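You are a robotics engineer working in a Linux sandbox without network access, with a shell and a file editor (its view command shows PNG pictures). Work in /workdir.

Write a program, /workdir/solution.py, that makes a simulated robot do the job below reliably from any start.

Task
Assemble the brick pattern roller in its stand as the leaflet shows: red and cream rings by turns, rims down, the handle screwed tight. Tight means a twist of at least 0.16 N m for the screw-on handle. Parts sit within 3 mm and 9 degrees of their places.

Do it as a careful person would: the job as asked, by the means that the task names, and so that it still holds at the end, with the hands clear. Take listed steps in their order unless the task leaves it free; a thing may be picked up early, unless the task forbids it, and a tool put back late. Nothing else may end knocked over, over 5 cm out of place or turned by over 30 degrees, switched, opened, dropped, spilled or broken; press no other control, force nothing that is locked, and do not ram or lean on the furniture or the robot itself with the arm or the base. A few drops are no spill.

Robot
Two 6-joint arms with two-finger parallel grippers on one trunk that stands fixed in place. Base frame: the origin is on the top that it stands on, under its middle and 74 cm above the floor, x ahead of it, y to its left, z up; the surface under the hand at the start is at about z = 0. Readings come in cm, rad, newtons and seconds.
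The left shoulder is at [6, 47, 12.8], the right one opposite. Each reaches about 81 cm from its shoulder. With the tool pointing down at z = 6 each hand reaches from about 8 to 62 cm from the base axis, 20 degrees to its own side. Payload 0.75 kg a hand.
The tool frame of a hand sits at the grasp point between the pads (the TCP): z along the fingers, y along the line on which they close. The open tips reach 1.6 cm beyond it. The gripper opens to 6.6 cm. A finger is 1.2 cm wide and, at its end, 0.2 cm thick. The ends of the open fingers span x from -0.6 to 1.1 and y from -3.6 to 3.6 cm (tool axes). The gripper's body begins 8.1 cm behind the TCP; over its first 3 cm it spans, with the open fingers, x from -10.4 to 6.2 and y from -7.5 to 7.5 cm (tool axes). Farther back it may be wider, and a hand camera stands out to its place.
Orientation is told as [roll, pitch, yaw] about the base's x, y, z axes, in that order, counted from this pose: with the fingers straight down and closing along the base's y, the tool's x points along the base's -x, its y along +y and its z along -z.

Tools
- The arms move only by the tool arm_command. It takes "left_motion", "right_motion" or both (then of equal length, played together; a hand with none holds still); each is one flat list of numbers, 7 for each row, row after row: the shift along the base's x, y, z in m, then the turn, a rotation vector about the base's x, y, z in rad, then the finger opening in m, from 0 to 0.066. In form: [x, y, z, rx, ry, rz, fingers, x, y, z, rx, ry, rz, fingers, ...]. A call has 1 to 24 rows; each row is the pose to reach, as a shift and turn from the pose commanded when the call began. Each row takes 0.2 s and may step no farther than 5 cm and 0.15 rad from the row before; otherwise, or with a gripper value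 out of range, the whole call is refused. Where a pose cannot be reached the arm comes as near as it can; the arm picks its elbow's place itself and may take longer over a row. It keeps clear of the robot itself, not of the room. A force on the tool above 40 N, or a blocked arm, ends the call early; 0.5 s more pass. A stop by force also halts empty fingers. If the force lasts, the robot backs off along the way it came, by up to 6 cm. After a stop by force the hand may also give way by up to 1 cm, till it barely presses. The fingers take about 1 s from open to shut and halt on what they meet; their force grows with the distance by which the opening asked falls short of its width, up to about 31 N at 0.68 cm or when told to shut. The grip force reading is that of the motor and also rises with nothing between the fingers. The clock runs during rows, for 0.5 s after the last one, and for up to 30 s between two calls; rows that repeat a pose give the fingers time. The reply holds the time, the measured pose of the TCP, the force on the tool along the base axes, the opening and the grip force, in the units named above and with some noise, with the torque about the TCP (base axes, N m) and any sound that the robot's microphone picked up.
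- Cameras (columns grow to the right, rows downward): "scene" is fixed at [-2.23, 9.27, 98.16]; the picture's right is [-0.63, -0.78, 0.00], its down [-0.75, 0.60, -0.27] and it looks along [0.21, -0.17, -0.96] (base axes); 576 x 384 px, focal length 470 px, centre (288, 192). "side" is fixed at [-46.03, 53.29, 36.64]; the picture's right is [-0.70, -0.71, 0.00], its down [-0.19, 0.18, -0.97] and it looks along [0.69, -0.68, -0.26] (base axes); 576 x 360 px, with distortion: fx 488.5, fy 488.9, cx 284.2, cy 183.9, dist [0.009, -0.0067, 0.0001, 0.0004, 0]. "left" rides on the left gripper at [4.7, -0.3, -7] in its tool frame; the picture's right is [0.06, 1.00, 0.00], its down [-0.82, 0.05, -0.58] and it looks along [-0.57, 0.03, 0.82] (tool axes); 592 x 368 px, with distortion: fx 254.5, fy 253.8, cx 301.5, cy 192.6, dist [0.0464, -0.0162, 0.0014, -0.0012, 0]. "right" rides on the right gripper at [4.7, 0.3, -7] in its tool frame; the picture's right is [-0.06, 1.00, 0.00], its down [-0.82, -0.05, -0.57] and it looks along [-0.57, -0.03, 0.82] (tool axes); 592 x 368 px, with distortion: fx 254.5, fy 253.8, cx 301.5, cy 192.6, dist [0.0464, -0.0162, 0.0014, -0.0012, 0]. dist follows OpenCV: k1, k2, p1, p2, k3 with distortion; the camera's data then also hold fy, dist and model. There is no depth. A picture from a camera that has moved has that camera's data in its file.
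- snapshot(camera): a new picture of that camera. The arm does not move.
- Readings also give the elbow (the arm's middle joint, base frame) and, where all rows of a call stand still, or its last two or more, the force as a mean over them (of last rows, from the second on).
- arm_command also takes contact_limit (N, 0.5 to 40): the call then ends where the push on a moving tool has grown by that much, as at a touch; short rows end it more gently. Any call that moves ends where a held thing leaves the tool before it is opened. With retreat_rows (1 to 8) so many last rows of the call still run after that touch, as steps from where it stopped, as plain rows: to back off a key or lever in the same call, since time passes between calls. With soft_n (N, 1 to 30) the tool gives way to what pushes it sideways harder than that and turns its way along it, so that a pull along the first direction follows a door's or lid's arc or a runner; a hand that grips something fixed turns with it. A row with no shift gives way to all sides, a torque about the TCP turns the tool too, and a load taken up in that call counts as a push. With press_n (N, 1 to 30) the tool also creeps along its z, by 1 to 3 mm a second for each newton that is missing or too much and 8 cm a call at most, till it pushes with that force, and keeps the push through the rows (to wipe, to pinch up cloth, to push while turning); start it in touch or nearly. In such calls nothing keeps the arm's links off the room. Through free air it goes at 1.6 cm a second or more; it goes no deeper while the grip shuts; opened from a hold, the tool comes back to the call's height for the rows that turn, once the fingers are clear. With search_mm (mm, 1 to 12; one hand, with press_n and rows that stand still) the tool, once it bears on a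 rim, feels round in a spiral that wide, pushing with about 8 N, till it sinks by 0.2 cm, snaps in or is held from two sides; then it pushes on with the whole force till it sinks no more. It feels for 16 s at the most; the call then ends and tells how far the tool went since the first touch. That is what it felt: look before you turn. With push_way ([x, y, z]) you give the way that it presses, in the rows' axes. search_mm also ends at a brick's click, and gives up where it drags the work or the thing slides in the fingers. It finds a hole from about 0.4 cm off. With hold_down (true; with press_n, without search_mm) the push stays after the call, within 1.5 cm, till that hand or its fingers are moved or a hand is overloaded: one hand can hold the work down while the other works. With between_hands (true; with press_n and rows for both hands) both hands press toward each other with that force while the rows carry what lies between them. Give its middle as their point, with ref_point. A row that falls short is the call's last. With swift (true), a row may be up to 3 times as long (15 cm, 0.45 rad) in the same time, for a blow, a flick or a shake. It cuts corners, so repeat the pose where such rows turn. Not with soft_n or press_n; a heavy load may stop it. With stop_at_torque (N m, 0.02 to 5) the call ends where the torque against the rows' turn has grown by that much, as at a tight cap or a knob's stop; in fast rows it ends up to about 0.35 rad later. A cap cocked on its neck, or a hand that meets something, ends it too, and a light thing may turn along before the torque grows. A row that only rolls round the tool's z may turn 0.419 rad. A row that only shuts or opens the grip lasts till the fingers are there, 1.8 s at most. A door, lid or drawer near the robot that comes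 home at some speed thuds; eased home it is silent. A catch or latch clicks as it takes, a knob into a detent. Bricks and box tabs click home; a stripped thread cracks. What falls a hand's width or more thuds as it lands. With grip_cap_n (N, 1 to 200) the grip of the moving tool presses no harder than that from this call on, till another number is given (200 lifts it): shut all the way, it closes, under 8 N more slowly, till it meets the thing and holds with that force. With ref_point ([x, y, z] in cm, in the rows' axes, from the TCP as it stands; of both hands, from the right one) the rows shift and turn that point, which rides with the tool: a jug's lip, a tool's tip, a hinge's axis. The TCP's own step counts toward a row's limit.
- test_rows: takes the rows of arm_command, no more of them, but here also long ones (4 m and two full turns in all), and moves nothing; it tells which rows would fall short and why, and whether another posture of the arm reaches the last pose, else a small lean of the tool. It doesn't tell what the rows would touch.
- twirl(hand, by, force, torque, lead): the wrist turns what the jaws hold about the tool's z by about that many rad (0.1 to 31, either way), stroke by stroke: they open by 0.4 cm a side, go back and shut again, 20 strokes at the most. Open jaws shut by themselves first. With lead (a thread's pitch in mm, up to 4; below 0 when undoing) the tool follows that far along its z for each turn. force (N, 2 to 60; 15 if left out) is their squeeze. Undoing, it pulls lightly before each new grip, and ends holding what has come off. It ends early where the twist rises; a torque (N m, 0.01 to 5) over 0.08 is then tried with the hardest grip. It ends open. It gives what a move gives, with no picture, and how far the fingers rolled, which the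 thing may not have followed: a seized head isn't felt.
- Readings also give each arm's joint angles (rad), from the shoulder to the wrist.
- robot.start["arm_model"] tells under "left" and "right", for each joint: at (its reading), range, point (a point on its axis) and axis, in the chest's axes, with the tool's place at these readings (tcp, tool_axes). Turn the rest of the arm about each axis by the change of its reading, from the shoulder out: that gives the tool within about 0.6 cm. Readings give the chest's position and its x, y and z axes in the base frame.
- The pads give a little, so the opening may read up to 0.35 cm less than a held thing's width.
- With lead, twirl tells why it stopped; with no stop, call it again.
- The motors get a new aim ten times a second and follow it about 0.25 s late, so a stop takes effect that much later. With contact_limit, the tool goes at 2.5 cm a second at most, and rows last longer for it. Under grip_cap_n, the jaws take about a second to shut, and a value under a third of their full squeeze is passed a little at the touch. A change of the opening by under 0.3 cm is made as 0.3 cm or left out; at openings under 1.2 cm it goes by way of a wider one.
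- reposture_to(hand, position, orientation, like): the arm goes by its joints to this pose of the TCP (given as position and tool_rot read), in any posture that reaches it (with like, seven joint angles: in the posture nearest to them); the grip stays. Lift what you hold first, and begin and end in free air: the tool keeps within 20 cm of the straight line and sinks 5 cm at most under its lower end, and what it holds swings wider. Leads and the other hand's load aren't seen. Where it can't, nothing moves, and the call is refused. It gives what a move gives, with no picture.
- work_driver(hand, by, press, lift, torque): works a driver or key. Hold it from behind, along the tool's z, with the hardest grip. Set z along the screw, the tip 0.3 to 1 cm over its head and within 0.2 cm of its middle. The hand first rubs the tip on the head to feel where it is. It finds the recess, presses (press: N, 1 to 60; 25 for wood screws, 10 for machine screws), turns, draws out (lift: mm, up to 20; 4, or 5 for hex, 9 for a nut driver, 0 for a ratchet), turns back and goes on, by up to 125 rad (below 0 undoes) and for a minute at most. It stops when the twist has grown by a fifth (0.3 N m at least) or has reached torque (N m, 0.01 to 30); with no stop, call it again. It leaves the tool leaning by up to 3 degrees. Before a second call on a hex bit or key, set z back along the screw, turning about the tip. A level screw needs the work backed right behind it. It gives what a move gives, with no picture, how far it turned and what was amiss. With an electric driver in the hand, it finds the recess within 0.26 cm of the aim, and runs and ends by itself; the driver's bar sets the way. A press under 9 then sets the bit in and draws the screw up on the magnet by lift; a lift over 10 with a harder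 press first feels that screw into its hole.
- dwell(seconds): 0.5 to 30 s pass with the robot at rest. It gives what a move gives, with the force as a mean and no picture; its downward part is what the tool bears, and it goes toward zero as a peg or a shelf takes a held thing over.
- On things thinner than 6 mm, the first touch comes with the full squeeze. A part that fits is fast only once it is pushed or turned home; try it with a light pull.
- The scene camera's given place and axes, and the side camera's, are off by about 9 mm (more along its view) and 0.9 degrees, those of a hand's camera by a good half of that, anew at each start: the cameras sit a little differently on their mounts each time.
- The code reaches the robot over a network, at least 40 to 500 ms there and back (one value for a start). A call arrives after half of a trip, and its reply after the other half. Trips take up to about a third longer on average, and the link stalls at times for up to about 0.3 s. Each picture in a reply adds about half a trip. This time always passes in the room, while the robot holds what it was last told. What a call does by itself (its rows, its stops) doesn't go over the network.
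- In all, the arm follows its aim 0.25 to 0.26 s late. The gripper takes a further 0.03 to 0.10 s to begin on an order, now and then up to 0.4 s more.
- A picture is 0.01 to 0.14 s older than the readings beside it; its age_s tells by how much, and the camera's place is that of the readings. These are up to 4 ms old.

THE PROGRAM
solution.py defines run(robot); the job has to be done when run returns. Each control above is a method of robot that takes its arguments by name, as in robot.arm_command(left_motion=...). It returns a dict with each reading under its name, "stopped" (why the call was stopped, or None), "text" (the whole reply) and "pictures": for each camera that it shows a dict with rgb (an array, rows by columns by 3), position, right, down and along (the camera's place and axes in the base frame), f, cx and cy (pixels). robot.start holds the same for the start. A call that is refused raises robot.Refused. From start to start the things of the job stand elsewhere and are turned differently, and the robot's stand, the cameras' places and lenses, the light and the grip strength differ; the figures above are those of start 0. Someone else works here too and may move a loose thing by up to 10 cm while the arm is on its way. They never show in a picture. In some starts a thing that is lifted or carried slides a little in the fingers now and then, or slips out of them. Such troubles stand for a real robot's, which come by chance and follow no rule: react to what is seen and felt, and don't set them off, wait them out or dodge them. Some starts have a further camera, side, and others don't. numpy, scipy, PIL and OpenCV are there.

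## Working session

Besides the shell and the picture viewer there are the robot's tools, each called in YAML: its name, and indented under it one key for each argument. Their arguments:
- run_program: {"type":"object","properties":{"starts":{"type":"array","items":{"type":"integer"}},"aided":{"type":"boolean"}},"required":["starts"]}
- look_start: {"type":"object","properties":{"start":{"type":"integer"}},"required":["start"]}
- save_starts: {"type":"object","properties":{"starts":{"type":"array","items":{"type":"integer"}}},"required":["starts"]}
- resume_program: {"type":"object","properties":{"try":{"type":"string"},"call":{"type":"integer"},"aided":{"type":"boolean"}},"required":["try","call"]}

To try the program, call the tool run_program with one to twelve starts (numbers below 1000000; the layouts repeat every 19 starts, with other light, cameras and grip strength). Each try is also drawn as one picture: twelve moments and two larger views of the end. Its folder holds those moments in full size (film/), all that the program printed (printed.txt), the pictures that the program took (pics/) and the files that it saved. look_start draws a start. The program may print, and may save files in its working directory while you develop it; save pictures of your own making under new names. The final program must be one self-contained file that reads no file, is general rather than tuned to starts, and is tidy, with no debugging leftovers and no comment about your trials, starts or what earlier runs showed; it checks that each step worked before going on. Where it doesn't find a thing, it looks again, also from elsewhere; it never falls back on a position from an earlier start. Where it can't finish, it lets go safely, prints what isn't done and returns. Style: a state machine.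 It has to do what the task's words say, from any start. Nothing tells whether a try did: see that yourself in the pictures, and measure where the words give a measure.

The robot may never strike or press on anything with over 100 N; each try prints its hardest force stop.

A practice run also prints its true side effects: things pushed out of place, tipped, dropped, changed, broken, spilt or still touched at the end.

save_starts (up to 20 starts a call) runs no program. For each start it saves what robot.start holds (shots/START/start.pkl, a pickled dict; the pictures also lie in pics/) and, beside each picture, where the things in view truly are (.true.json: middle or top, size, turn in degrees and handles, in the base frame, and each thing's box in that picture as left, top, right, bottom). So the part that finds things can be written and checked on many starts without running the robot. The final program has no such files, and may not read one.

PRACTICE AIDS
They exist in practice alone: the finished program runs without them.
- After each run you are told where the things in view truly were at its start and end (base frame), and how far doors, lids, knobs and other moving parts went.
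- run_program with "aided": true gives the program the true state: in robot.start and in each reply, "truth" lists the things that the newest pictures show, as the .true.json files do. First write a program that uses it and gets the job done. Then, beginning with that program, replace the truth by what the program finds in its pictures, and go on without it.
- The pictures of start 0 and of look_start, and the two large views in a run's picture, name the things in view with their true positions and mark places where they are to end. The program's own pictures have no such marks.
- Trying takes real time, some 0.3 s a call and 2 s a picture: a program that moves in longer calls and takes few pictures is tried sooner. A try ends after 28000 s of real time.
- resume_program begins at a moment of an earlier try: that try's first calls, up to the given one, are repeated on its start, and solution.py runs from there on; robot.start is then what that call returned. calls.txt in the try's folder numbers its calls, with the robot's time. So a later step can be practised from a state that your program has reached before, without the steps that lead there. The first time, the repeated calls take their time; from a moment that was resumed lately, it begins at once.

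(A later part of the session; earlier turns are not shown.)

```bash
cd /workdir && cat src/head.py src/geom.py src/kinds.py src/kinematics.py src/shapes.py
```

```text
"""Assembles the brick pattern roller in its stand: axle, end disc, red and cream rings by turns, end disc, handle.

The arms and their cameras are first calibrated on the boards and the stand, and the loose parts are found by
fitting their edges in the pictures. Each part is then looked at again, taken, measured in the fingers, lined up
over the work by both hands' cameras, lowered, and seen to be in its place before the next one is begun. The
handle is turned stroke by stroke until the wrist feels it tight. The class Job, at the end, is the state machine.

Lengths are in cm and angles in rad; a pose is a 4 x 4 matrix in the base frame unless said otherwise.
"""
import itertools
import re
from collections import namedtuple

import cv2
import numpy as np
from scipy.optimize import least_squares
from scipy.spatial.transform import Rotation

UP = np.array([0.0, 0.0, 1.0])
DOWNWARD = np.diag([-1.0, 1.0, -1.0])
QUARTER = np.pi / 2


def rot(vector):
    """Rotation matrix of a rotation vector (or a stack of them)."""
    return Rotation.from_rotvec(np.array(vector, float)).as_matrix()


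def about(axis, angle):
    """Rotation (or a stack of them) about the x, y or z axis, given as 0, 1 or 2."""
    matrix, i, j = np.tile(np.eye(3), np.shape(angle) + (1, 1)), (axis + 1) % 3, (axis + 2) % 3
    matrix[..., i, i] = matrix[..., j, j] = np.cos(angle)
    matrix[..., j, i], matrix[..., i, j] = np.sin(angle), -np.sin(angle)
    return matrix


def about_y(angle):
    return about(1, angle)


def about_z(angle):
    return about(2, angle)


def combinations(*values):
    """One flat array for each list of values, which together run through all their combinations."""
    return [v.ravel() for v in np.meshgrid(*values, indexing="ij")]


def rotvec(matrix):
    """Rotation vector of a rotation matrix."""
    return Rotation.from_matrix(matrix[..., :3, :3]).as_rotvec()


def log(*a): pass  # DEV


def frame(position=(0, 0, 0), rotation=None):
    """A 4 x 4 pose (or a stack of them) from a position (cm) and a rotation matrix."""
    pose = np.tile(np.eye(4), np.shape(position)[:-1] + (1, 1))
    pose[..., :3, 3] = position
    if rotation is not None:
        pose[..., :3, :3] = rotation[..., :3, :3]
    return pose


def upright(x, y, z, yaw):
    return frame(np.stack(np.broadcast_arrays(x, y, z, yaw)[:3], -1), about_z(yaw))


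def raised(pose, height):
    return frame((0, 0, height)) @ pose


def inv(pose):
    return np.linalg.inv(pose)


def carry(pose, points):
    return np.asarray(points, float) @ np.swapaxes(pose[..., :3, :3], -1, -2) + pose[..., None, :3, 3]


def nudge(pose, step):
    """The pose, shifted by step[:3] and turned by step[3:] in its own axes."""
    return pose @ frame(step[..., :3], rot(step[..., 3:]))


def step_between(a, b):
    """The step that nudges pose a into pose b."""
    d = inv(a) @ b
    return np.concatenate([d[..., :3, 3], rotvec(d)], -1)


def unit(vector):
    return np.asarray(vector, float) / (np.linalg.norm(vector) + 1e-12)


def skew(v):
    return np.array([[0, -v[2], v[1]], [v[2], 0, -v[0]], [-v[1], v[0], 0]])


def adjoint(pose):
    """Maps a step of a frame, placed at pose in a parent, to the same motion as a step of the parent."""
    r = pose[:3, :3]
    return np.block([[r, skew(pose[:3, 3]) @ r], [np.zeros((3, 3)), r]])


def norm(vectors):
    return np.linalg.norm(vectors, axis=-1)


def apart(a, b):
    """Distance between the origins of two poses."""
    return norm(a[..., :3, 3] - b[..., :3, 3])


def wrap(angle, period=2 * np.pi):
    return (angle + period / 2) % period - period / 2


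def yaw_of(pose):
    return np.arctan2(pose[1, 0] - pose[0, 1], pose[0, 0] + pose[1, 1])


def tilt_of(pose):
    return np.arccos(np.clip(pose[2, 2], -1, 1))


def axes_from(z, x):
    """Rotation with the given z axis and an x axis as near to x as can be."""
    z = unit(z)
    y = unit(np.cross(z, x))
    return np.column_stack([np.cross(y, z), y, z])
from vision import *


class Kind:
    """What a sort of thing looks like. Its frame has z along its axis, from its foot; sizes are in cm."""

    def __init__(self, name, height, radius, shape, *pattern):
        self.name, self.height, self.radius, self.shape, self.pattern = name, height, radius, shape, Pattern(*pattern)

    def merit(self, support, pictures, pose, others):
        """How well edges and colours bear out a fit (0 to 2). The handle's ferrule mirrors what is round it and
        hardly shows, which is allowed for."""
        return 1.5 * support + 0.5 * self.pattern.score(pictures, pose[None], 0.35, others)[0] + 0.1 * (self is HANDLE)


def washer(name, colour, side):
    """A flat round part with a square hole, from the profile of its side."""
    radius, height = side[-1]
    shape = Shape([(ROUND, [(0, 0)] + side + [(0, height)]),
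                   (SQUARE, [(1.2, height), (0.835, height, 0.7), (0.73, height - 0.13, 0.7), (0.73, 0.14), (0.835, 0, 0)])],
                  bore=0.8)
    return Kind(name, height, max(side)[0], shape, loop_rows(radius - height / 2, height / 2, 0.57 * height, 0.6, colour, 12),
                loop_rows(0.9, height, 0, 0.5, colour, 4, -1))


RIM_DOWN = [(2.37, 0), (2.37, 0.12, 0), (2.25, 0.12, 0), (2.25, 1.1)]
RED_RING = washer("red ring", RED, RIM_DOWN)
CREAM_RING = washer("cream ring", CREAM, RIM_DOWN)
DISC = washer("end disc", BLACK, [(2.41, 0), (2.41, 0.9)])
WASHERS = (RED_RING, CREAM_RING, DISC)
RIM_UP = washer("ring", RED, [(2.25, 0), (2.25, 0.98, 0), (2.37, 0.98, 0), (2.37, 1.1)]).shape
OVERTURNED = frame(RED_RING.height * UP, DOWNWARD)

SOCKET_FLOOR, SOCKET_TOP, HOLDER_FLOOR, BOARD_TOP = 1.8, 5.0, 1.0, 0.8
COLLAR_TOP, SHAFT_TOP, STUD_FOOT = 5.5, 13.5, 13.75

STAND = Kind("stand", SOCKET_TOP, 9.2, Shape([(SQUARE, [
    (0, 0), (6.44, 0, 0), (6.44, 1.2), (2.11, 1.2, 0), (2.11, SOCKET_TOP), (1.14, SOCKET_TOP),
    (1.1, SOCKET_TOP - 0.015, 0)])], 0.25),
    plate_rows(5.95, 5.95, 0.55, 0.6, 2.0, GREEN, 6))
AXLE = Kind("axle", 14.6, 1.5, Shape([
    (SQUARE, [(0, 0), (1.05, 0), (1.05, 5.0, 0)]),
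    (ROUND, [(0, 5.0), (1.5, 5.0), (1.5, COLLAR_TOP), (0, COLLAR_TOP)]),
    (SQUARE, [(0, COLLAR_TOP), (0.7, COLLAR_TOP, 0), (0.7, SHAFT_TOP), (0.48, STUD_FOOT), (0, STUD_FOOT)]),
    (ROUND, [(0, STUD_FOOT), (0.38, STUD_FOOT, 0), (0.38, 14.6), (0, 14.6)])]),
    rod_rows(0.0, 5.0, 1.15, WOOD, 5), loop_rows(0.4, 0.6, 0.8, 0.8, WOOD, 4), rod_rows(5.5, 13.6, 0.8, STEEL, 4))
HANDLE = Kind("handle", 5.5, 1.45, Shape([
    (ROUND, [(0, 0), (1.35, 0), (1.35, 1.05), (0, 1.05)]),
    (SQUARE, [(0, 1.05), (1.06, 1.05), (1.06, 5.38), (0, 5.38)])]),
    rod_rows(1.2, 5.5, 1.15, WOOD, 3), rod_rows(0.0, 1.0, 1.3, STEEL, 1), loop_rows(0.4, 5.0, 0.8, 0.8, WOOD, 4))
BOARD = Kind("board", BOARD_TOP, 16.1, Shape([(SQUARE, [(0, 0), (9.5, 0, 0.3), (9.5, BOARD_TOP), (0, BOARD_TOP)])],
                                             0.4, 26 / 19),
             plate_rows(12.6, 9.1, 0.4, 0.45, 2.5, WOOD, 8))
HOLDER = Kind("holder", 3.8, 3.3, Shape([(SQUARE, [(0, BOARD_TOP), (2.29, BOARD_TOP), (2.29, 3.8), (0, 3.8)])], 0.3),
              rod_rows(BOARD_TOP, 3.8, 2.5, WOOD, 2))
HOLDER_ON_BOARD = frame((6, -4, 0))
LEAFLET = Kind("leaflet", 0.0, 26.0, Shape([(SQUARE, [(0, -0.6), (15.2, -0.6, 0), (15.2, 0), (0, 0)])], 0.5, 21 / 15.2),
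               plate_rows(21, 15.2, 0, 0, 0.7, WHITE, 10))
LEAFLET_ON_TABLE = frame((7.6, 0, 13.3), axes_from((-0.866, 0, 0.5), (0, -1, 0)))
from geom import *

JOINTS = [0, 1, 3, 4, 5, 6]


class Chain:
    """An arm's waist, shoulder, elbow and three wrist joints. Works on one posture or on many at once."""

    def __init__(self, model, chest):
        points, tcp = np.array(model["point"])[JOINTS], np.array(model["tcp"])
        axes, at = np.array(model["axis"])[JOINTS], np.array(model["at"])[JOINTS]
        self.limits = np.array(model["range"])[JOINTS] + (0.08, -0.08)
        self.limits[4, 0] = 0.15    # the wrist never passes through straight
        self.sense = np.sign(axes[0, 2])
        self.shoulder = points[1] + chest
        self.upper = (points[2] - points[1]) @ about_z(self.sense * at[0]) @ about_y(at[1])
        self.fore, self.hand = np.linalg.norm(points[4] - points[2]), np.linalg.norm(tcp - points[4])

    def links(self, q):
        """The elbow, the wrist and the tool's pose."""
        waist = about_z(self.sense * q[..., 0])
        elbow = self.shoulder + waist @ about_y(q[..., 1]) @ self.upper
        fore = waist @ about_y(q[..., 1] + q[..., 2])
        wrist = elbow + self.fore * fore[..., 2]
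        axes = fore @ about_z(self.sense * q[..., 3]) @ about_y(q[..., 4]) @ about_z(self.sense * q[..., 5])
        return elbow, wrist, frame(wrist + self.hand * axes[..., 2], axes)

    def crook(self, q):
        """The top of the upper arm, where it bends forward to the elbow."""
        return self.shoulder + self.upper[2] * (about_z(self.sense * q[..., 0]) @ about_y(q[..., 1]))[..., 2]

    def tool(self, q):
        return self.links(q)[2]

    def solve(self, pose):
        """The posture that reaches a pose with the wrist bent forward, and the room left in the arm's reach."""
        to_wrist = pose[..., :3, 3] - self.hand * pose[..., :3, 2] - self.shoulder
        heading = np.arctan2(to_wrist[..., 1], to_wrist[..., 0])
        distance, upper = np.linalg.norm(to_wrist, axis=-1), np.linalg.norm(self.upper)
        bend = np.arccos(np.clip((distance ** 2 - upper ** 2 - self.fore ** 2) / (2 * upper * self.fore), -1, 1))
        lean = np.arccos(to_wrist[..., 2] / distance) - np.arctan2(self.fore * np.sin(bend),
                                                                    upper + self.fore * np.cos(bend))
        crank = np.arctan2(self.upper[0], self.upper[2])
        rest = np.swapaxes(about_z(heading) @ about_y(lean + bend), -1, -2) @ pose[..., :3, :3]
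        first, last = np.arctan2(rest[..., 1, 2], rest[..., 0, 2]), np.arctan2(rest[..., 2, 1], -rest[..., 2, 0])
        joints = [self.sense * heading, lean - crank, bend + crank,
                  self.sense * first, np.arccos(np.clip(rest[..., 2, 2], -1, 1)), self.sense * last]
        return np.stack(joints, -1), upper + self.fore - distance

    def posture(self, pose, like):
        """The posture for one pose that is nearest to another."""
        return like + wrap(self.solve(pose)[0] - like)

    def slack(self, q):
        """How far (rad) the posture is from the nearest end of a joint's usable range."""
        return np.minimum(q - self.limits[:, 0], self.limits[:, 1] - q).min(-1)
from geom import *

SQUARE, ROUND = "square", "round"


class Shape:
    """The edges of a part that is built of square and round pieces along its z axis.

    A piece is (kind, profile); a profile runs through (half width, z) points with the material on its
    left: outward along the bottom, up the side, inward along the top and down into a hole. A third
    number gives the weight of the edge at that point. bore is the half width of a square hole to look into.
    """

    def __init__(self, pieces, spacing=0.2, aspect=1.0, bore=0.0):
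        self.pieces, self.spacing, self.rows, self.cylinders, self.solids = pieces, spacing, [], [], []
        self.stretch, self.bore = np.array([aspect, 1.0, 1.0]), bore
        for kind, profile in pieces:
            self._add_piece(kind, [(p + (1.0,))[:3] for p in profile])
        rows = np.vstack(self.rows)
        self.points, self.tangents = rows[:, :3] * self.stretch, rows[:, 3:6]
        self.normals, self.weights = (rows[:, 6:9], rows[:, 9:12]), rows[:, 12]
        self.low, self.high = self.points.min(0), self.points.max(0)

    def joined(self, other, height):
        """This shape together with another that sits at a height on the same axis."""
        return Shape(self.pieces + [(kind, [(p[0], p[1] + height) + p[2:] for p in profile]) for kind, profile in other.pieces])

    def _add_piece(self, kind, profile):
        normals = [unit((b[1] - a[1], a[0] - b[0])) for a, b in zip(profile, profile[1:])]
        for (half, z, weight), before, after in zip(profile[1:], normals, normals[1:] + normals[-1:]):
            if half > 0 and weight > 0:
                self._add_rim(kind, half, z, before, after, weight)
        for a, b, normal in zip(profile, profile[1:], normals):
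            if b[1] <= a[1]:
                continue
            self.solids.append((kind, min(a[0], b[0]) - 0.03, a[1] + 0.02, b[1] - 0.02))
            if kind == ROUND:
                self.cylinders.append((a[0], b[0], a[1], b[1]))
                continue
            for turn in (rot((0, 0, k * np.pi / 2)) for k in range(4)):
                ends = [turn @ (p[0], p[0], p[1]) for p in (a, b)]
                self._add_line(*ends, turn @ (normal[0], 0, normal[1]), turn @ (0, normal[0], normal[1]), 1.0)

    def _add_rim(self, kind, half, z, before, after, weight):
        if kind == SQUARE:
            for turn in (rot((0, 0, k * np.pi / 2)) for k in range(4)):
                self._add_line(turn @ (half, -half, z), turn @ (half, half, z),
                               turn @ (before[0], 0, before[1]), turn @ (after[0], 0, after[1]), weight)
            return
        angles = np.linspace(0, 2 * np.pi, max(12, int(2 * np.pi * half / self.spacing)), endpoint=False)
        c, s, one = np.cos(angles), np.sin(angles), np.ones_like(angles)
        self.rows.append(np.column_stack([
            half * c, half * s, z * one, -s, c, 0 * one, before[0] * c, before[0] * s, before[1] * one,
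            after[0] * c, after[0] * s, after[1] * one, weight * one]))

    def _add_line(self, a, b, first, second, weight):
        count = int(np.linalg.norm(b - a) / self.spacing)
        if count:
            share = ((np.arange(count) + 0.75) / (count + 0.5))[:, None]
            rest = np.tile(np.r_[unit(b - a), first, second, weight], (count, 1))
            self.rows.append(np.hstack([a + share * (b - a), rest]))

    def hides(self, points, eye, margin=0.0):
        """Which of the points (in the shape's frame) the shape covers, seen from eye."""
        points = points / self.stretch
        rays = eye / self.stretch - points
        rays[np.abs(rays) < 1e-9] = 1e-9
        hidden = np.zeros(len(points), bool)
        in_bore = (np.abs(points[:, :2]).max(1) < self.bore) * ((np.sign(rays) * self.bore - points) / rays)[:, :2].min(1)
        for kind, half, z0, z1 in self.solids:
            half += margin
            cuts = (np.array([[z0 - margin], [z1 + margin]]) - points[:, 2]) / rays[:, 2]
            near, far = np.maximum(cuts.min(0), in_bore), np.minimum(cuts.max(0), 1)
            if kind == SQUARE:
                for k in (0, 1):
                    cuts = (np.array([[-half], [half]]) - points[:, k]) / rays[:, k]
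                    near, far = np.maximum(near, cuts.min(0)), np.minimum(far, cuts.max(0))
            else:
                a = (rays[:, :2] ** 2).sum(1)
                middle = -(rays[:, :2] * points[:, :2]).sum(1) / a
                room = middle ** 2 - ((points[:, :2] ** 2).sum(1) - half ** 2) / a
                reach = np.sqrt(np.maximum(room, 0))
                near, far = np.maximum(near, middle - reach), np.minimum(far, middle + reach)
            hidden |= far > near + 1e-6
        return hidden

    def distance(self, points):
        """How far each point (in the shape's frame) lies outside the shape."""
        result = np.full(points.shape[:-1], np.inf)
        x, y, z = np.abs(points[..., 0]), np.abs(points[..., 1]), points[..., 2]
        for kind, half, z0, z1 in self.solids:
            gaps = [x - half * self.stretch[0], y - half] if kind == SQUARE else [np.hypot(x, y) - half]
            gaps = np.array(gaps + [np.maximum(z0 - z, z - z1)])
            result = np.minimum(result, np.linalg.norm(np.maximum(gaps, 0), axis=0) + np.minimum(gaps.max(0), 0))
        return result

    def outline(self, eye):
        """Points, tangents and weights of the edges that show from eye (in the shape's frame)."""
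        rays = eye - self.points
        rays /= np.linalg.norm(rays, axis=1)[:, None]
        facing = np.maximum(*((rays * n).sum(1) for n in self.normals)) > 0.05
        points, tangents, weights = [self.points[facing]], [self.tangents[facing]], [self.weights[facing]]
        distance, bearing = np.hypot(eye[0], eye[1]), np.arctan2(eye[1], eye[0])
        for r0, r1, z0, z1 in self.cylinders:
            count = int((z1 - z0) / self.spacing)
            if not count or distance < 1.3 * max(r0, r1):
                continue
            share = (np.arange(count) + 0.5) / count
            radius = r0 + share * (r1 - r0)
            for side in (-1, 1):
                angle = bearing + side * np.arccos(r0 / distance)
                points.append(np.column_stack([radius * np.cos(angle), radius * np.sin(angle),
                                               z0 + share * (z1 - z0)]))
                tangents.append(np.tile(UP, (count, 1)))
                weights.append(np.ones(count))
        points, tangents, weights = np.vstack(points), np.vstack(tangents), np.concatenate(weights)
        seen = ~self.hides(points, eye)
        return points[seen], tangents[seen], weights[seen]
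```

```bash
cd /workdir && cat src/vision.py src/arm.py
```

```text
from shapes import *

WOOD, RED, CREAM, GREEN, BLACK, STEEL, WHITE = range(7)
CHANCE = np.random.default_rng(0)


def ramp(value, low, high):
    return np.clip((value - low) / (high - low), 0, 1)


class Picture:
    """A camera picture with its pose in the base frame.

    In a search, things count in full up to near cm from the camera, and less beyond.
    """

    def __init__(self, data, near=28.0):
        self.data, self.near, rgb = data, near, data["rgb"].astype(np.float32)
        self.rgb = data["rgb"]  # DEV
        self.size = np.array(rgb.shape[1::-1])
        self.focal, self.centre = np.array([data["f"], data.get("fy", data["f"])]), np.array([data["cx"], data["cy"]])
        self.distortion = data.get("dist", np.zeros(5))
        self.pose = frame(data["position"], axes_from(data["along"], data["right"]))
        self.tone = cv2.GaussianBlur((rgb / 255) ** 0.7, (0, 0), 0.7)
        self.grain = max(0.003, np.median(np.linalg.norm(self.tone[:, 2:] - self.tone[:, :-2], axis=2)) * 0.6)
        self.free = np.pad(np.ones(np.array(rgb.shape[:2]) - 8, np.uint8), 4)
        red, green, blue = np.moveaxis(np.log(cv2.GaussianBlur(rgb, (0, 0), 0.9) + 6), 2, 0)
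        redness, warmth = red - green, red - blue
        self.redness = redness.astype(np.float16)
        light = np.maximum(red, green) - np.percentile(green, 85)
        self.colours = (255 * np.stack([
            ramp(warmth, 0.4, 0.55) * ramp(redness, 0.9, 0.7) * ramp(redness, 0.0, 0.1),
            ramp(redness, 0.6, 0.9),
            ramp(light, -0.8, -0.4) * ramp(warmth, 0.65, 0.5) * ramp(warmth, 0.0, 0.1),
            ramp(green - blue, 0.08, 0.17) * ramp(redness, 0.12, 0.03) * ramp(light, -0.25, -0.55),
            ramp(light, -0.7, -1.1) * ramp(np.abs(warmth), 0.55, 0.35) * ramp(2 * green - red - blue, 0.4, 0.25),
            ramp(np.abs(warmth), 1.0, 0.4) * ramp(light, -2.0, -1.6),
            ramp(light, -0.8, -0.4) * ramp(np.abs(warmth), 0.4, 0.25) * ramp(redness, -0.1, -0.03)], -1)).astype(np.uint8)

    def suits(self, index, colour):
        """How well (0 to 1) some pixels suit a colour."""
        return self.colours[index + (colour,)] / 255

    def project(self, points):
        """Pixels of points given in the camera's frame."""
        depth = np.maximum(points[..., 2], 1e-3)
        x, y = np.clip(points[..., 0] / depth, -1.7, 1.7), np.clip(points[..., 1] / depth, -1.7, 1.7)
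        k1, k2, p1, p2, k3 = self.distortion
        r = x * x + y * y
        gain = 1 + r * (k1 + r * (k2 + r * k3)) + 2 * (p1 * y + p2 * x)
        return np.stack([x * gain + p2 * r, y * gain + p1 * r], -1) * self.focal + self.centre

    def index(self, pixels):
        column, row = np.moveaxis(np.clip(pixels + 0.5, 0, self.size - 1).astype(int), -1, 0)
        return row, column

    def block(self, points, margin):
        """Leave out the pixels behind the hull of some points of the base frame."""
        hull = cv2.convexHull(self.project(carry(inv(self.pose), points)).round().astype(np.int32))
        cv2.fillConvexPoly(self.free, hull, 0)
        cv2.polylines(self.free, [hull], True, 0, 2 * margin + 1)

    def nearest_edges(self, pixels, normals, reach):
        """How far along each normal the likeliest edge lies (px), and how clear it is (0 to 1)."""
        offsets = np.arange(-reach - 1, reach + 1.01, 0.5)
        line = pixels[:, None] + offsets[None, :, None] * normals[:, None]
        beside = (normals[:, ::-1] * (-1, 1))[:, None]
        profile = sum(cv2.remap(self.tone, (line + k * beside).astype(np.float32), None, cv2.INTER_LINEAR,
                                borderMode=cv2.BORDER_REPLICATE) for k in (-1, 0, 1)) / 3
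        slope = np.linalg.norm(profile[:, 2:] - profile[:, :-2], axis=2)
        inner, offsets = slope[:, 1:-1], offsets[2:-2]
        peaks = (inner >= slope[:, :-2]) & (inner > slope[:, 2:])
        merit = peaks * inner / (inner + 4 * self.grain) * np.exp(-0.5 * (offsets / (0.6 * reach)) ** 2)
        best, rows = merit.argmax(1), np.arange(len(pixels))
        before, top, after = (slope[rows, best + k] for k in range(3))
        shift = 0.25 * (before - after) / np.minimum(before - 2 * top + after, -1e-9)
        clear = (merit[rows, best] > 0) * top ** 2 / (top ** 2 + (3 * self.grain) ** 2)
        return offsets[best] + np.clip(shift, -0.25, 0.25), clear


class Pattern:
    """A rough outline for searching: spots where a colour on the inside meets something else on the outside.

    A row holds a point, the outline's direction there, how far the outline bulges out from the point, how
    deep the colour goes in, and the colour.
    """

    def __init__(self, *rows):
        self.rows = np.vstack(rows)

    def placed(self, pose):
        return np.hstack([carry(pose, self.rows[:, :3]), self.rows[:, 3:6] @ pose[:3, :3].T, self.rows[:, 6:]])

    def score(self, pictures, poses, gap, others=()):
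        """How well (0 to 1) the pictures show the pattern at each pose, sampled gap cm to both sides of it."""
        bulge, depth, colour = self.rows[:, 6:7], self.rows[:, 7:8], self.rows[:, 8].astype(int)
        total, count = np.full(len(poses), 0.05), np.full(len(poses), 0.2)
        for picture in pictures:
            for start in range(0, len(poses), 2000):
                part = slice(start, start + 2000)
                local = inv(picture.pose) @ poses[part]
                turn = np.swapaxes(local[:, :3, :3], 1, 2)
                points = self.rows[:, :3] @ turn + local[:, None, :3, 3]
                outward = np.cross(points, self.rows[:, 3:6] @ turn)
                outward /= np.linalg.norm(outward, axis=2, keepdims=True)
                inside = picture.index(picture.project(points + outward * (bulge - np.minimum(gap, depth))))
                outside = picture.index(picture.project(points + outward * (bulge + gap)))
                seen = picture.free[inside] & picture.free[outside]
                for other, place in others:
                    to_other = inv(place) @ picture.pose
                    seen &= ~other.hides(carry(to_other, points.reshape(-1, 3)), to_other[:3, 3]).reshape(seen.shape)
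                contrast = np.where(colour == WOOD, np.maximum(picture.redness[inside] - picture.redness[outside], 0) ** 2,
                                    ((picture.tone[inside] - picture.tone[outside]) ** 2).sum(2))
                weight = (picture.near / np.maximum(picture.near, norm(local[:, :3, 3]))) ** 2
                total[part] += weight * (seen * np.sqrt(picture.suits(inside, colour) * contrast / (contrast + 0.012))).mean(1)
                count[part] += weight * seen.mean(1)
        return (total / count) ** 2

    def polish(self, pictures, pose, spread, gaps, tries=300):
        """The best pose near a guess, by drawing ever closer round the best of many tries; with its score."""
        middle, scatter = np.zeros(6), np.diag(np.square(spread))
        for gap in gaps:
            steps = CHANCE.multivariate_normal(middle, scatter, tries)
            scores = self.score(pictures, nudge(pose, steps), gap)
            best = steps[np.argsort(-scores)[:max(12, tries // 25)]]
            middle, scatter = best.mean(0), np.cov(best.T) + 0.1 * scatter
        pose = nudge(pose, middle)
        return pose, self.score(pictures, pose[None], gaps[-1])[0]


def loop_rows(radius, z, bulge, depth, colour, count, way=1):
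    angle = np.linspace(0, 2 * np.pi, count, endpoint=False)
    return [(radius * c, radius * s, z, -way * s, way * c, 0, bulge, depth, colour)
            for c, s in zip(np.cos(angle), np.sin(angle))]


def line_rows(a, b, bulge, depth, colour, count):
    a, b = np.array(a, float), np.array(b, float)
    return [(*(a + (b - a) * (k + 0.5) / count), *unit(b - a), bulge, depth, colour) for k in range(count)]


def rod_rows(z0, z1, half, colour, count):
    return sum((line_rows((0, 0, a), (0, 0, b), half, 0.8 * half, colour, count) for a, b in ((z0, z1), (z1, z0))), [])


def plate_rows(half_x, half_y, z, bulge, depth, colour, count):
    corners = [(half_x, -half_y, z), (half_x, half_y, z), (-half_x, half_y, z), (-half_x, -half_y, z)]
    return sum((line_rows(corners[k - 1], corners[k], bulge, depth, colour, count) for k in range(4)), [])


def edge_terms(picture, shape, pose, reach, others):
    """For a shape's visible edges: how a step of its pose moves them (px), how far off they are, how clear
    they are and how much they count."""
    local = inv(picture.pose) @ pose
    points, tangents, weights = shape.outline(inv(local)[:3, 3])
    near = carry(local, points)
    pixels = picture.project(near)
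    seen = (picture.free[picture.index(pixels)] > 0) & (near[:, 2] > 2)
    for other, place in others:
        seen &= ~other.hides(carry(inv(place) @ pose, points), (inv(place) @ picture.pose)[:3, 3], 0.08)
    if not seen.any():
        return np.zeros((0, 9))
    points, tangents, weights, near, pixels = (a[seen] for a in (points, tangents, weights, near, pixels))
    slopes = np.stack([picture.project(near + 1e-3 * axis) - pixels for axis in local[:3, :3].T], -1) / 1e-3
    along = (slopes @ tangents[..., None])[..., 0]
    length = np.linalg.norm(along, axis=1) + 1e-9
    normals = along[:, ::-1] * (1, -1) / length[:, None]
    offsets, clear = picture.nearest_edges(pixels, normals, reach)
    pull = (normals[:, None] @ slopes)[:, 0]
    picture.drawn = pixels  # DEV
    return np.column_stack([pull, np.cross(points, pull), offsets, clear,
                            weights * np.minimum(1, length * shape.spacing / 3)])


def fit(pictures, shape, guess, spread, others=(), reaches=(6, 4, 3, 2, 2), start=None):
    """Pull a shape's edges onto those in the pictures, from a guess that is good to about spread (cm, rad).

    Gives the pose, the share of its edges that the pictures bear out, and its information matrix.
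    """
    pose, prior = guess if start is None else start, np.diag(1 / np.square(spread))
    for reach in reaches:
        terms = np.vstack([edge_terms(picture, shape, pose, reach, others) for picture in pictures])
        pull, offsets, clear, weights = terms[:, :6], terms[:, 6], terms[:, 7], terms[:, 8]
        step, back = np.zeros(6), step_between(pose, guess)
        for _ in range(4):
            trust = weights * clear / (1 + (3 * (offsets - pull @ step) / reach) ** 2)
            information = pull.T @ (pull * trust[:, None]) + prior
            step = np.linalg.solve(information, pull.T @ (trust * offsets) + prior @ back)
        pose = nudge(pose, step)
    borne = weights * clear * np.exp(-0.5 * ((offsets - pull @ step) / 0.8) ** 2)
    return pose, borne.sum() / (weights.sum() + 3), information


def best_fit(pictures, shape, guess, spread, others=(), tries=16):
    """Like fit, but from many starts round the guess and then round the best pose so far."""
    best = fit(pictures, shape, guess, spread, others)
    for k in range(tries):
        start = nudge(guess if k < tries / 2 else best[0], CHANCE.normal(size=6) * spread * (1 if k < tries / 2 else 0.5))
        found = fit(pictures, shape, guess, spread, others, (8, 5, 3, 2), start)
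        best = max(best, found, key=lambda item: item[1] - 0.004 * np.sum((step_between(guess, item[0]) / spread) ** 2))
    return fit(pictures, shape, guess, spread, others, (3, 2, 2), best[0])


def seek(pictures, shape, guess, spread, others=()):
    """Like best_fit, and if that finds little, once more and farther out."""
    near = best_fit(pictures, shape, guess, spread, others, 10)
    if near[1] > 0.55:
        return near
    far = best_fit(pictures, shape, guess, 3 * spread, others, 30)
    return far if far[1] > near[1] + 0.1 else near
from kinds import *
from kinematics import *

OPEN = 6.6
TIP = np.array([0.5, 0.0, 1.6])                              # middle of the fingertips in the tool's frame
# How far each joint's aim has to lead it (rad) against friction and weight, going backward and forward.
LEADS = np.array([(-2.5, 2.5), (-24, -3.0), (-17, -0.5), (-2.0, 6.3), (-4.0, 4.5), (-3.0, 5.0)]) * 1e-3


def burden(posture):
    """The factor on each joint's lead: the shoulder bears more the farther it leans out."""
    return np.array([1, max(0.4, 1 + posture[1]), 1, 1, 1, 1])


class Link:
    """The robot and its newest readings."""

    def __init__(self, robot):
        self.robot, self.readings = robot, robot.start

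    def call(self, control, **arguments):
        """Make a move. False if it was refused or cut short."""
        try:
            self.readings = getattr(self.robot, control)(**arguments)
        except self.robot.Refused:
            log('REFUSED', control, _tb.format_exc().split('Refused: ')[-1][:300], str(arguments)[:400])  # DEV
            return False
        return self.readings["stopped"] is None and "out of reach" not in self.readings["text"]

    def picture(self, camera):
        data = self.robot.snapshot(camera=camera)
        self.shot = data  # DEV
        return Picture(data["pictures"][camera], 120.0 if camera == "scene" else 28.0)


class Fingers:
    """The two fingers at one opening, in the tool's frame."""

    spacing = 0.2
    EDGES = [((1.125, 1.526, -3.1), (0.486, 0.22, 0), 16), ((0.486, 0, 0), (-0.486, 0, 0), 8),
             ((-0.486, 0, 0), (-2.136, 0.457, -4.6), 16)]
    BULK = [(0.49, 0, 0), (0.49, 0.22, 0), (-0.49, 0, 0), (-0.49, 0.22, 0), (1.13, 1.55, -3.1), (-2.14, 0.46, -4.6),
            (1.4, 3.2, -5.2), (1.4, 2.3, -5.2), (-3.0, 0.7, -7.0), (-0.7, 4.0, -7.0)]

    def __init__(self, opening):
        self.sides = [lambda p, s=s: (np.array(p) + (0, opening / 2, 0)) * (1, s, 1) + TIP for s in (1, -1)]
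        self.pattern = Pattern(*[line_rows(*[side(p) for p in (a, b)[::way]], 0, 0.15, BLACK, count)
                                 for side, way in zip(self.sides, (1, -1)) for a, b, count in self.EDGES])

    def outline(self, eye):
        rows = self.pattern.rows
        return rows[:, :3], rows[:, 3:6], np.ones(len(rows))

    def hulls(self):
        return [side(self.BULK) for side in self.sides]


def hand_spheres(opening):
    """Spheres (x, y, z, radius) round the gripper and its camera, in the tool's frame."""
    half = opening / 2
    finger = [(0.2, half + 0.12, 1.25, 0.2), (0.8, half + 0.12, 1.25, 0.2), (0.4, half + 0.3, 0.4, 0.8),
              (0.2, half + 0.7, -1.3, 1.5), (0.0, half + 1.2, -3.8, 2.3), (0.0, half + 1.4, -6.5, 2.5)]
    body = [(0, y, -10, 3.0) for y in (-5.3, -2, 2, 5.3)] + [(4.6, 0, -9.2, 3.3), (-5, 0, -11, 3.2), (-8.2, 0, -11, 3.5),
                                                           (0, 0, -14.5, 4.2), (0, 0, -20, 4.2)]
    return np.array(finger + [(x, -y, z, r) for x, y, z, r in finger] + body)


class Arm:
    """One arm with its camera. Postures and poses are true ones: the readings plus the calibrated offsets."""

    def __init__(self, link, side):
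        self.link, self.side, start = link, side, link.readings
        self.chain = Chain(start["arm_model"][side], np.array(start["chest position"]))
        read = frame(start[side + "_position"], Rotation.from_euler("xyz", start[side + "_tool_rot"]).as_matrix() @ DOWNWARD)
        self.mount = inv(read) @ Picture(start["pictures"][side]).pose
        self.offsets, self.opening, self.load, self.grasp, self.hold = np.zeros(6), OPEN, None, None, None
        self.aim, self.astray, self.leads, self.ways = self.reading, False, LEADS.copy(), np.zeros(6, int)
        self.shunned = []

    @property
    def reading(self):
        return np.array(self.link.readings[self.side + "_joint angles"])[JOINTS]

    @property
    def posture(self):
        return self.reading + self.offsets

    @property
    def tool(self):
        return self.chain.tool(self.posture)

    @property
    def width(self):
        return self.link.readings[self.side + "_gripper_width"]

    @property
    def holding(self):
        """Whether the shut fingers are still as wide as the part that they took."""
        return self.width > self.grasp.width - 0.7

    @property
    def twist(self):
        """The torque on the tool about its own axis (N m)."""
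        return float(self.chain.tool(self.reading)[:3, 2] @ self.link.readings[self.side + "_moment"])

    def spheres(self, postures, opening):
        """Middles and radii of spheres round the hand and, the last four, round the arm, in the base frame."""
        elbow, wrist, tool = self.chain.links(postures)
        hand = hand_spheres(opening)
        limb = np.stack([wrist + share * (elbow - wrist) for share in (0.2, 0.4, 0.7)] + [self.chain.crook(postures)], -2)
        return np.concatenate([carry(tool, hand[:, :3]), limb], -2), np.r_[hand[:, 3], np.full(4, 4.0)]

    def picture(self, hide_fingers=True):
        picture = self.link.picture(self.side)
        picture.pose = self.tool @ self.mount
        for hull in Fingers(self.width).hulls() if hide_fingers else ():
            picture.block(carry(self.tool, hull), 3)
        return picture

    def follow(self, postures, stride=3.0, free=True, **options):
        """Go through the postures, at most stride cm a row, leading each joint by its lag. False if stopped.

        After a free move, what is left of the error goes into the leads for the next moves.
        """
        aims, here, passed = [self.aim], self.posture, self.posture
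        for goal in postures:
            moving = np.abs(goal - passed) > 0.002
            self.ways, passed = np.where(moving, goal > passed, self.ways), np.where(moving, goal, passed)
            for posture in np.linspace(here, goal, self.strides(here, goal, stride) + 1)[1:]:
                aim = posture - self.offsets + self.leads[range(6), self.ways] * burden(posture)
                aims += list(np.linspace(aims[-1], aim, self.strides(aims[-1], aim, 4.0) + 1)[1:])
            here = goal
        for first in range(1, len(aims), 24):
            if not self.send(aims[first:first + 24], **options):
                return False
        log('    miss', self.side, np.round(1000 * (self.posture - here)), 'lead', np.round(1000 * self.leads[range(6), self.ways]))  # DEV
        free = free and len(aims) > 1
        if free and self.astray:
            self.aim, self.astray = self.aim + self.posture - here, False
        elif free:
            self.leads[range(6), self.ways] += 0.7 * (here - self.posture) / burden(here)
            self.leads = np.clip(self.leads, LEADS - 0.018, LEADS + 0.018)
        return True

    def strides(self, start, goal, stride):
        """How many rows it takes between two postures, with at most stride cm or stride / 30 rad a row."""
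        line = self.chain.tool(np.linspace(start, goal, 9))
        steps = step_between(line[:-1], line[1:])
        return int(8 * max(norm(steps[:, :3]).max(), 30 * norm(steps[:, 3:]).max()) / stride) + 1

    def rows(self, aims):
        origin, poses = self.chain.tool(self.aim), self.chain.tool(np.array(aims))
        rows = np.column_stack([(poses[:, :3, 3] - origin[:3, 3]) / 100, rotvec(poses[:, :3, :3] @ origin[:3, :3].T),
                                np.full(len(poses), self.opening / 100)])
        return {self.side + "_motion": rows.ravel().tolist()}

    def send(self, aims, **options):
        done = self.link.call("arm_command", **self.rows(aims), **options)
        return self.arrive(aims[-1], done)

    def arrive(self, aim, done):
        """Keep track of the robot's aim. After a stop it is only roughly known, till a free move shows it."""
        self.aim, self.astray = (aim, self.astray) if done else (self.reading + LEADS.mean(1) * burden(self.reading), True)
        return done

    def find_waist_limit(self):
        """Ask how far the waist may turn toward the trunk before the robot counts it as meeting itself."""
        turns = np.linspace(1.15, 1.61, 24)
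        text = self.link.robot.test_rows(**self.rows([np.r_[turn, self.aim[1:]] for turn in turns]))["text"]
        short = re.search(r"fall short: row (\d+)", text)
        self.chain.limits[0, 1] = (turns[max(0, int(short.group(1)) - 2)] if short else turns[-1]) - 0.02
        log('waist limit', self.chain.limits[0, 1], text[:200])  # DEV

    def swing(self, posture):
        """Have the robot take the arm to a posture by a way of its own, after which its aim is known."""
        aim = posture - self.offsets + LEADS.mean(1) * burden(posture)
        pose = self.chain.tool(aim)
        done = self.link.call("reposture_to", hand=self.side, position=pose[:3, 3].tolist(), like=np.insert(aim, 2, 0).tolist(),
                              orientation=Rotation.from_matrix(pose[:3, :3] @ DOWNWARD).as_euler("xyz").tolist())
        self.astray &= not done
        return self.arrive(aim, done)

    def line(self, goal, start=None):
        """Postures along the straight line to a pose of the tool."""
        postures = [self.posture if start is None else start]
        pose = self.chain.tool(postures[0])
        step = step_between(pose, goal)
        count = int(max(norm(step[:3]) / 1.5, norm(step[3:]) / 0.1)) + 1
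        for k in range(count):
            postures.append(self.chain.posture(nudge(pose, step * (k + 1) / count), postures[-1]))
        return postures[1:]

    def slide(self, goal, **options):
        return self.follow(self.line(goal), **options)

    def settle(self, goal, tolerance, start=None):
        """Bring the tool to a pose, within a tolerance (cm) if it can. Each correction takes a run-up in all
        joints, so that none sticks: from a start pose, or else from above. False if stopped."""
        done = self.slide(goal)
        posture = self.chain.posture(goal, self.posture)
        run_up = self.chain.posture(raised(goal, 1.0) if start is None else start, posture) - posture
        run_up = posture + np.copysign(np.maximum(np.abs(run_up), 0.012), run_up)
        for _ in range(3):
            miss = step_between(goal, self.tool)
            log('  settle', _, miss)  # DEV
            if not done or (norm(miss[:3]) < tolerance and norm(miss[3:]) < tolerance / 8):
                break
            done = self.follow([run_up]) and self.follow([posture, posture])
        else: log('  settle end', step_between(goal, self.tool))  # DEV
        return done

    def back_off(self, distance):
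        return self.slide(self.tool @ frame(-distance * UP))

    def square_up(self):
        """A square part on which the fingers have closed down to its width lies flat between them."""
        if self.grasp.square and self.width < self.grasp.width + 0.02:
            self.hold = self.hold @ upright(0, 0, 0, wrap(np.arctan2(self.hold[1, 1], self.hold[1, 0]), QUARTER))

    def grip(self, opening):
        """Open or shut the fingers and wait until they are at rest."""
        self.opening = opening
        for waited in range(4):
            before = self.width
            self.send([self.aim])
            if abs(self.width - opening) < 0.1 or (waited and abs(self.width - before) < 0.04):
                break
```

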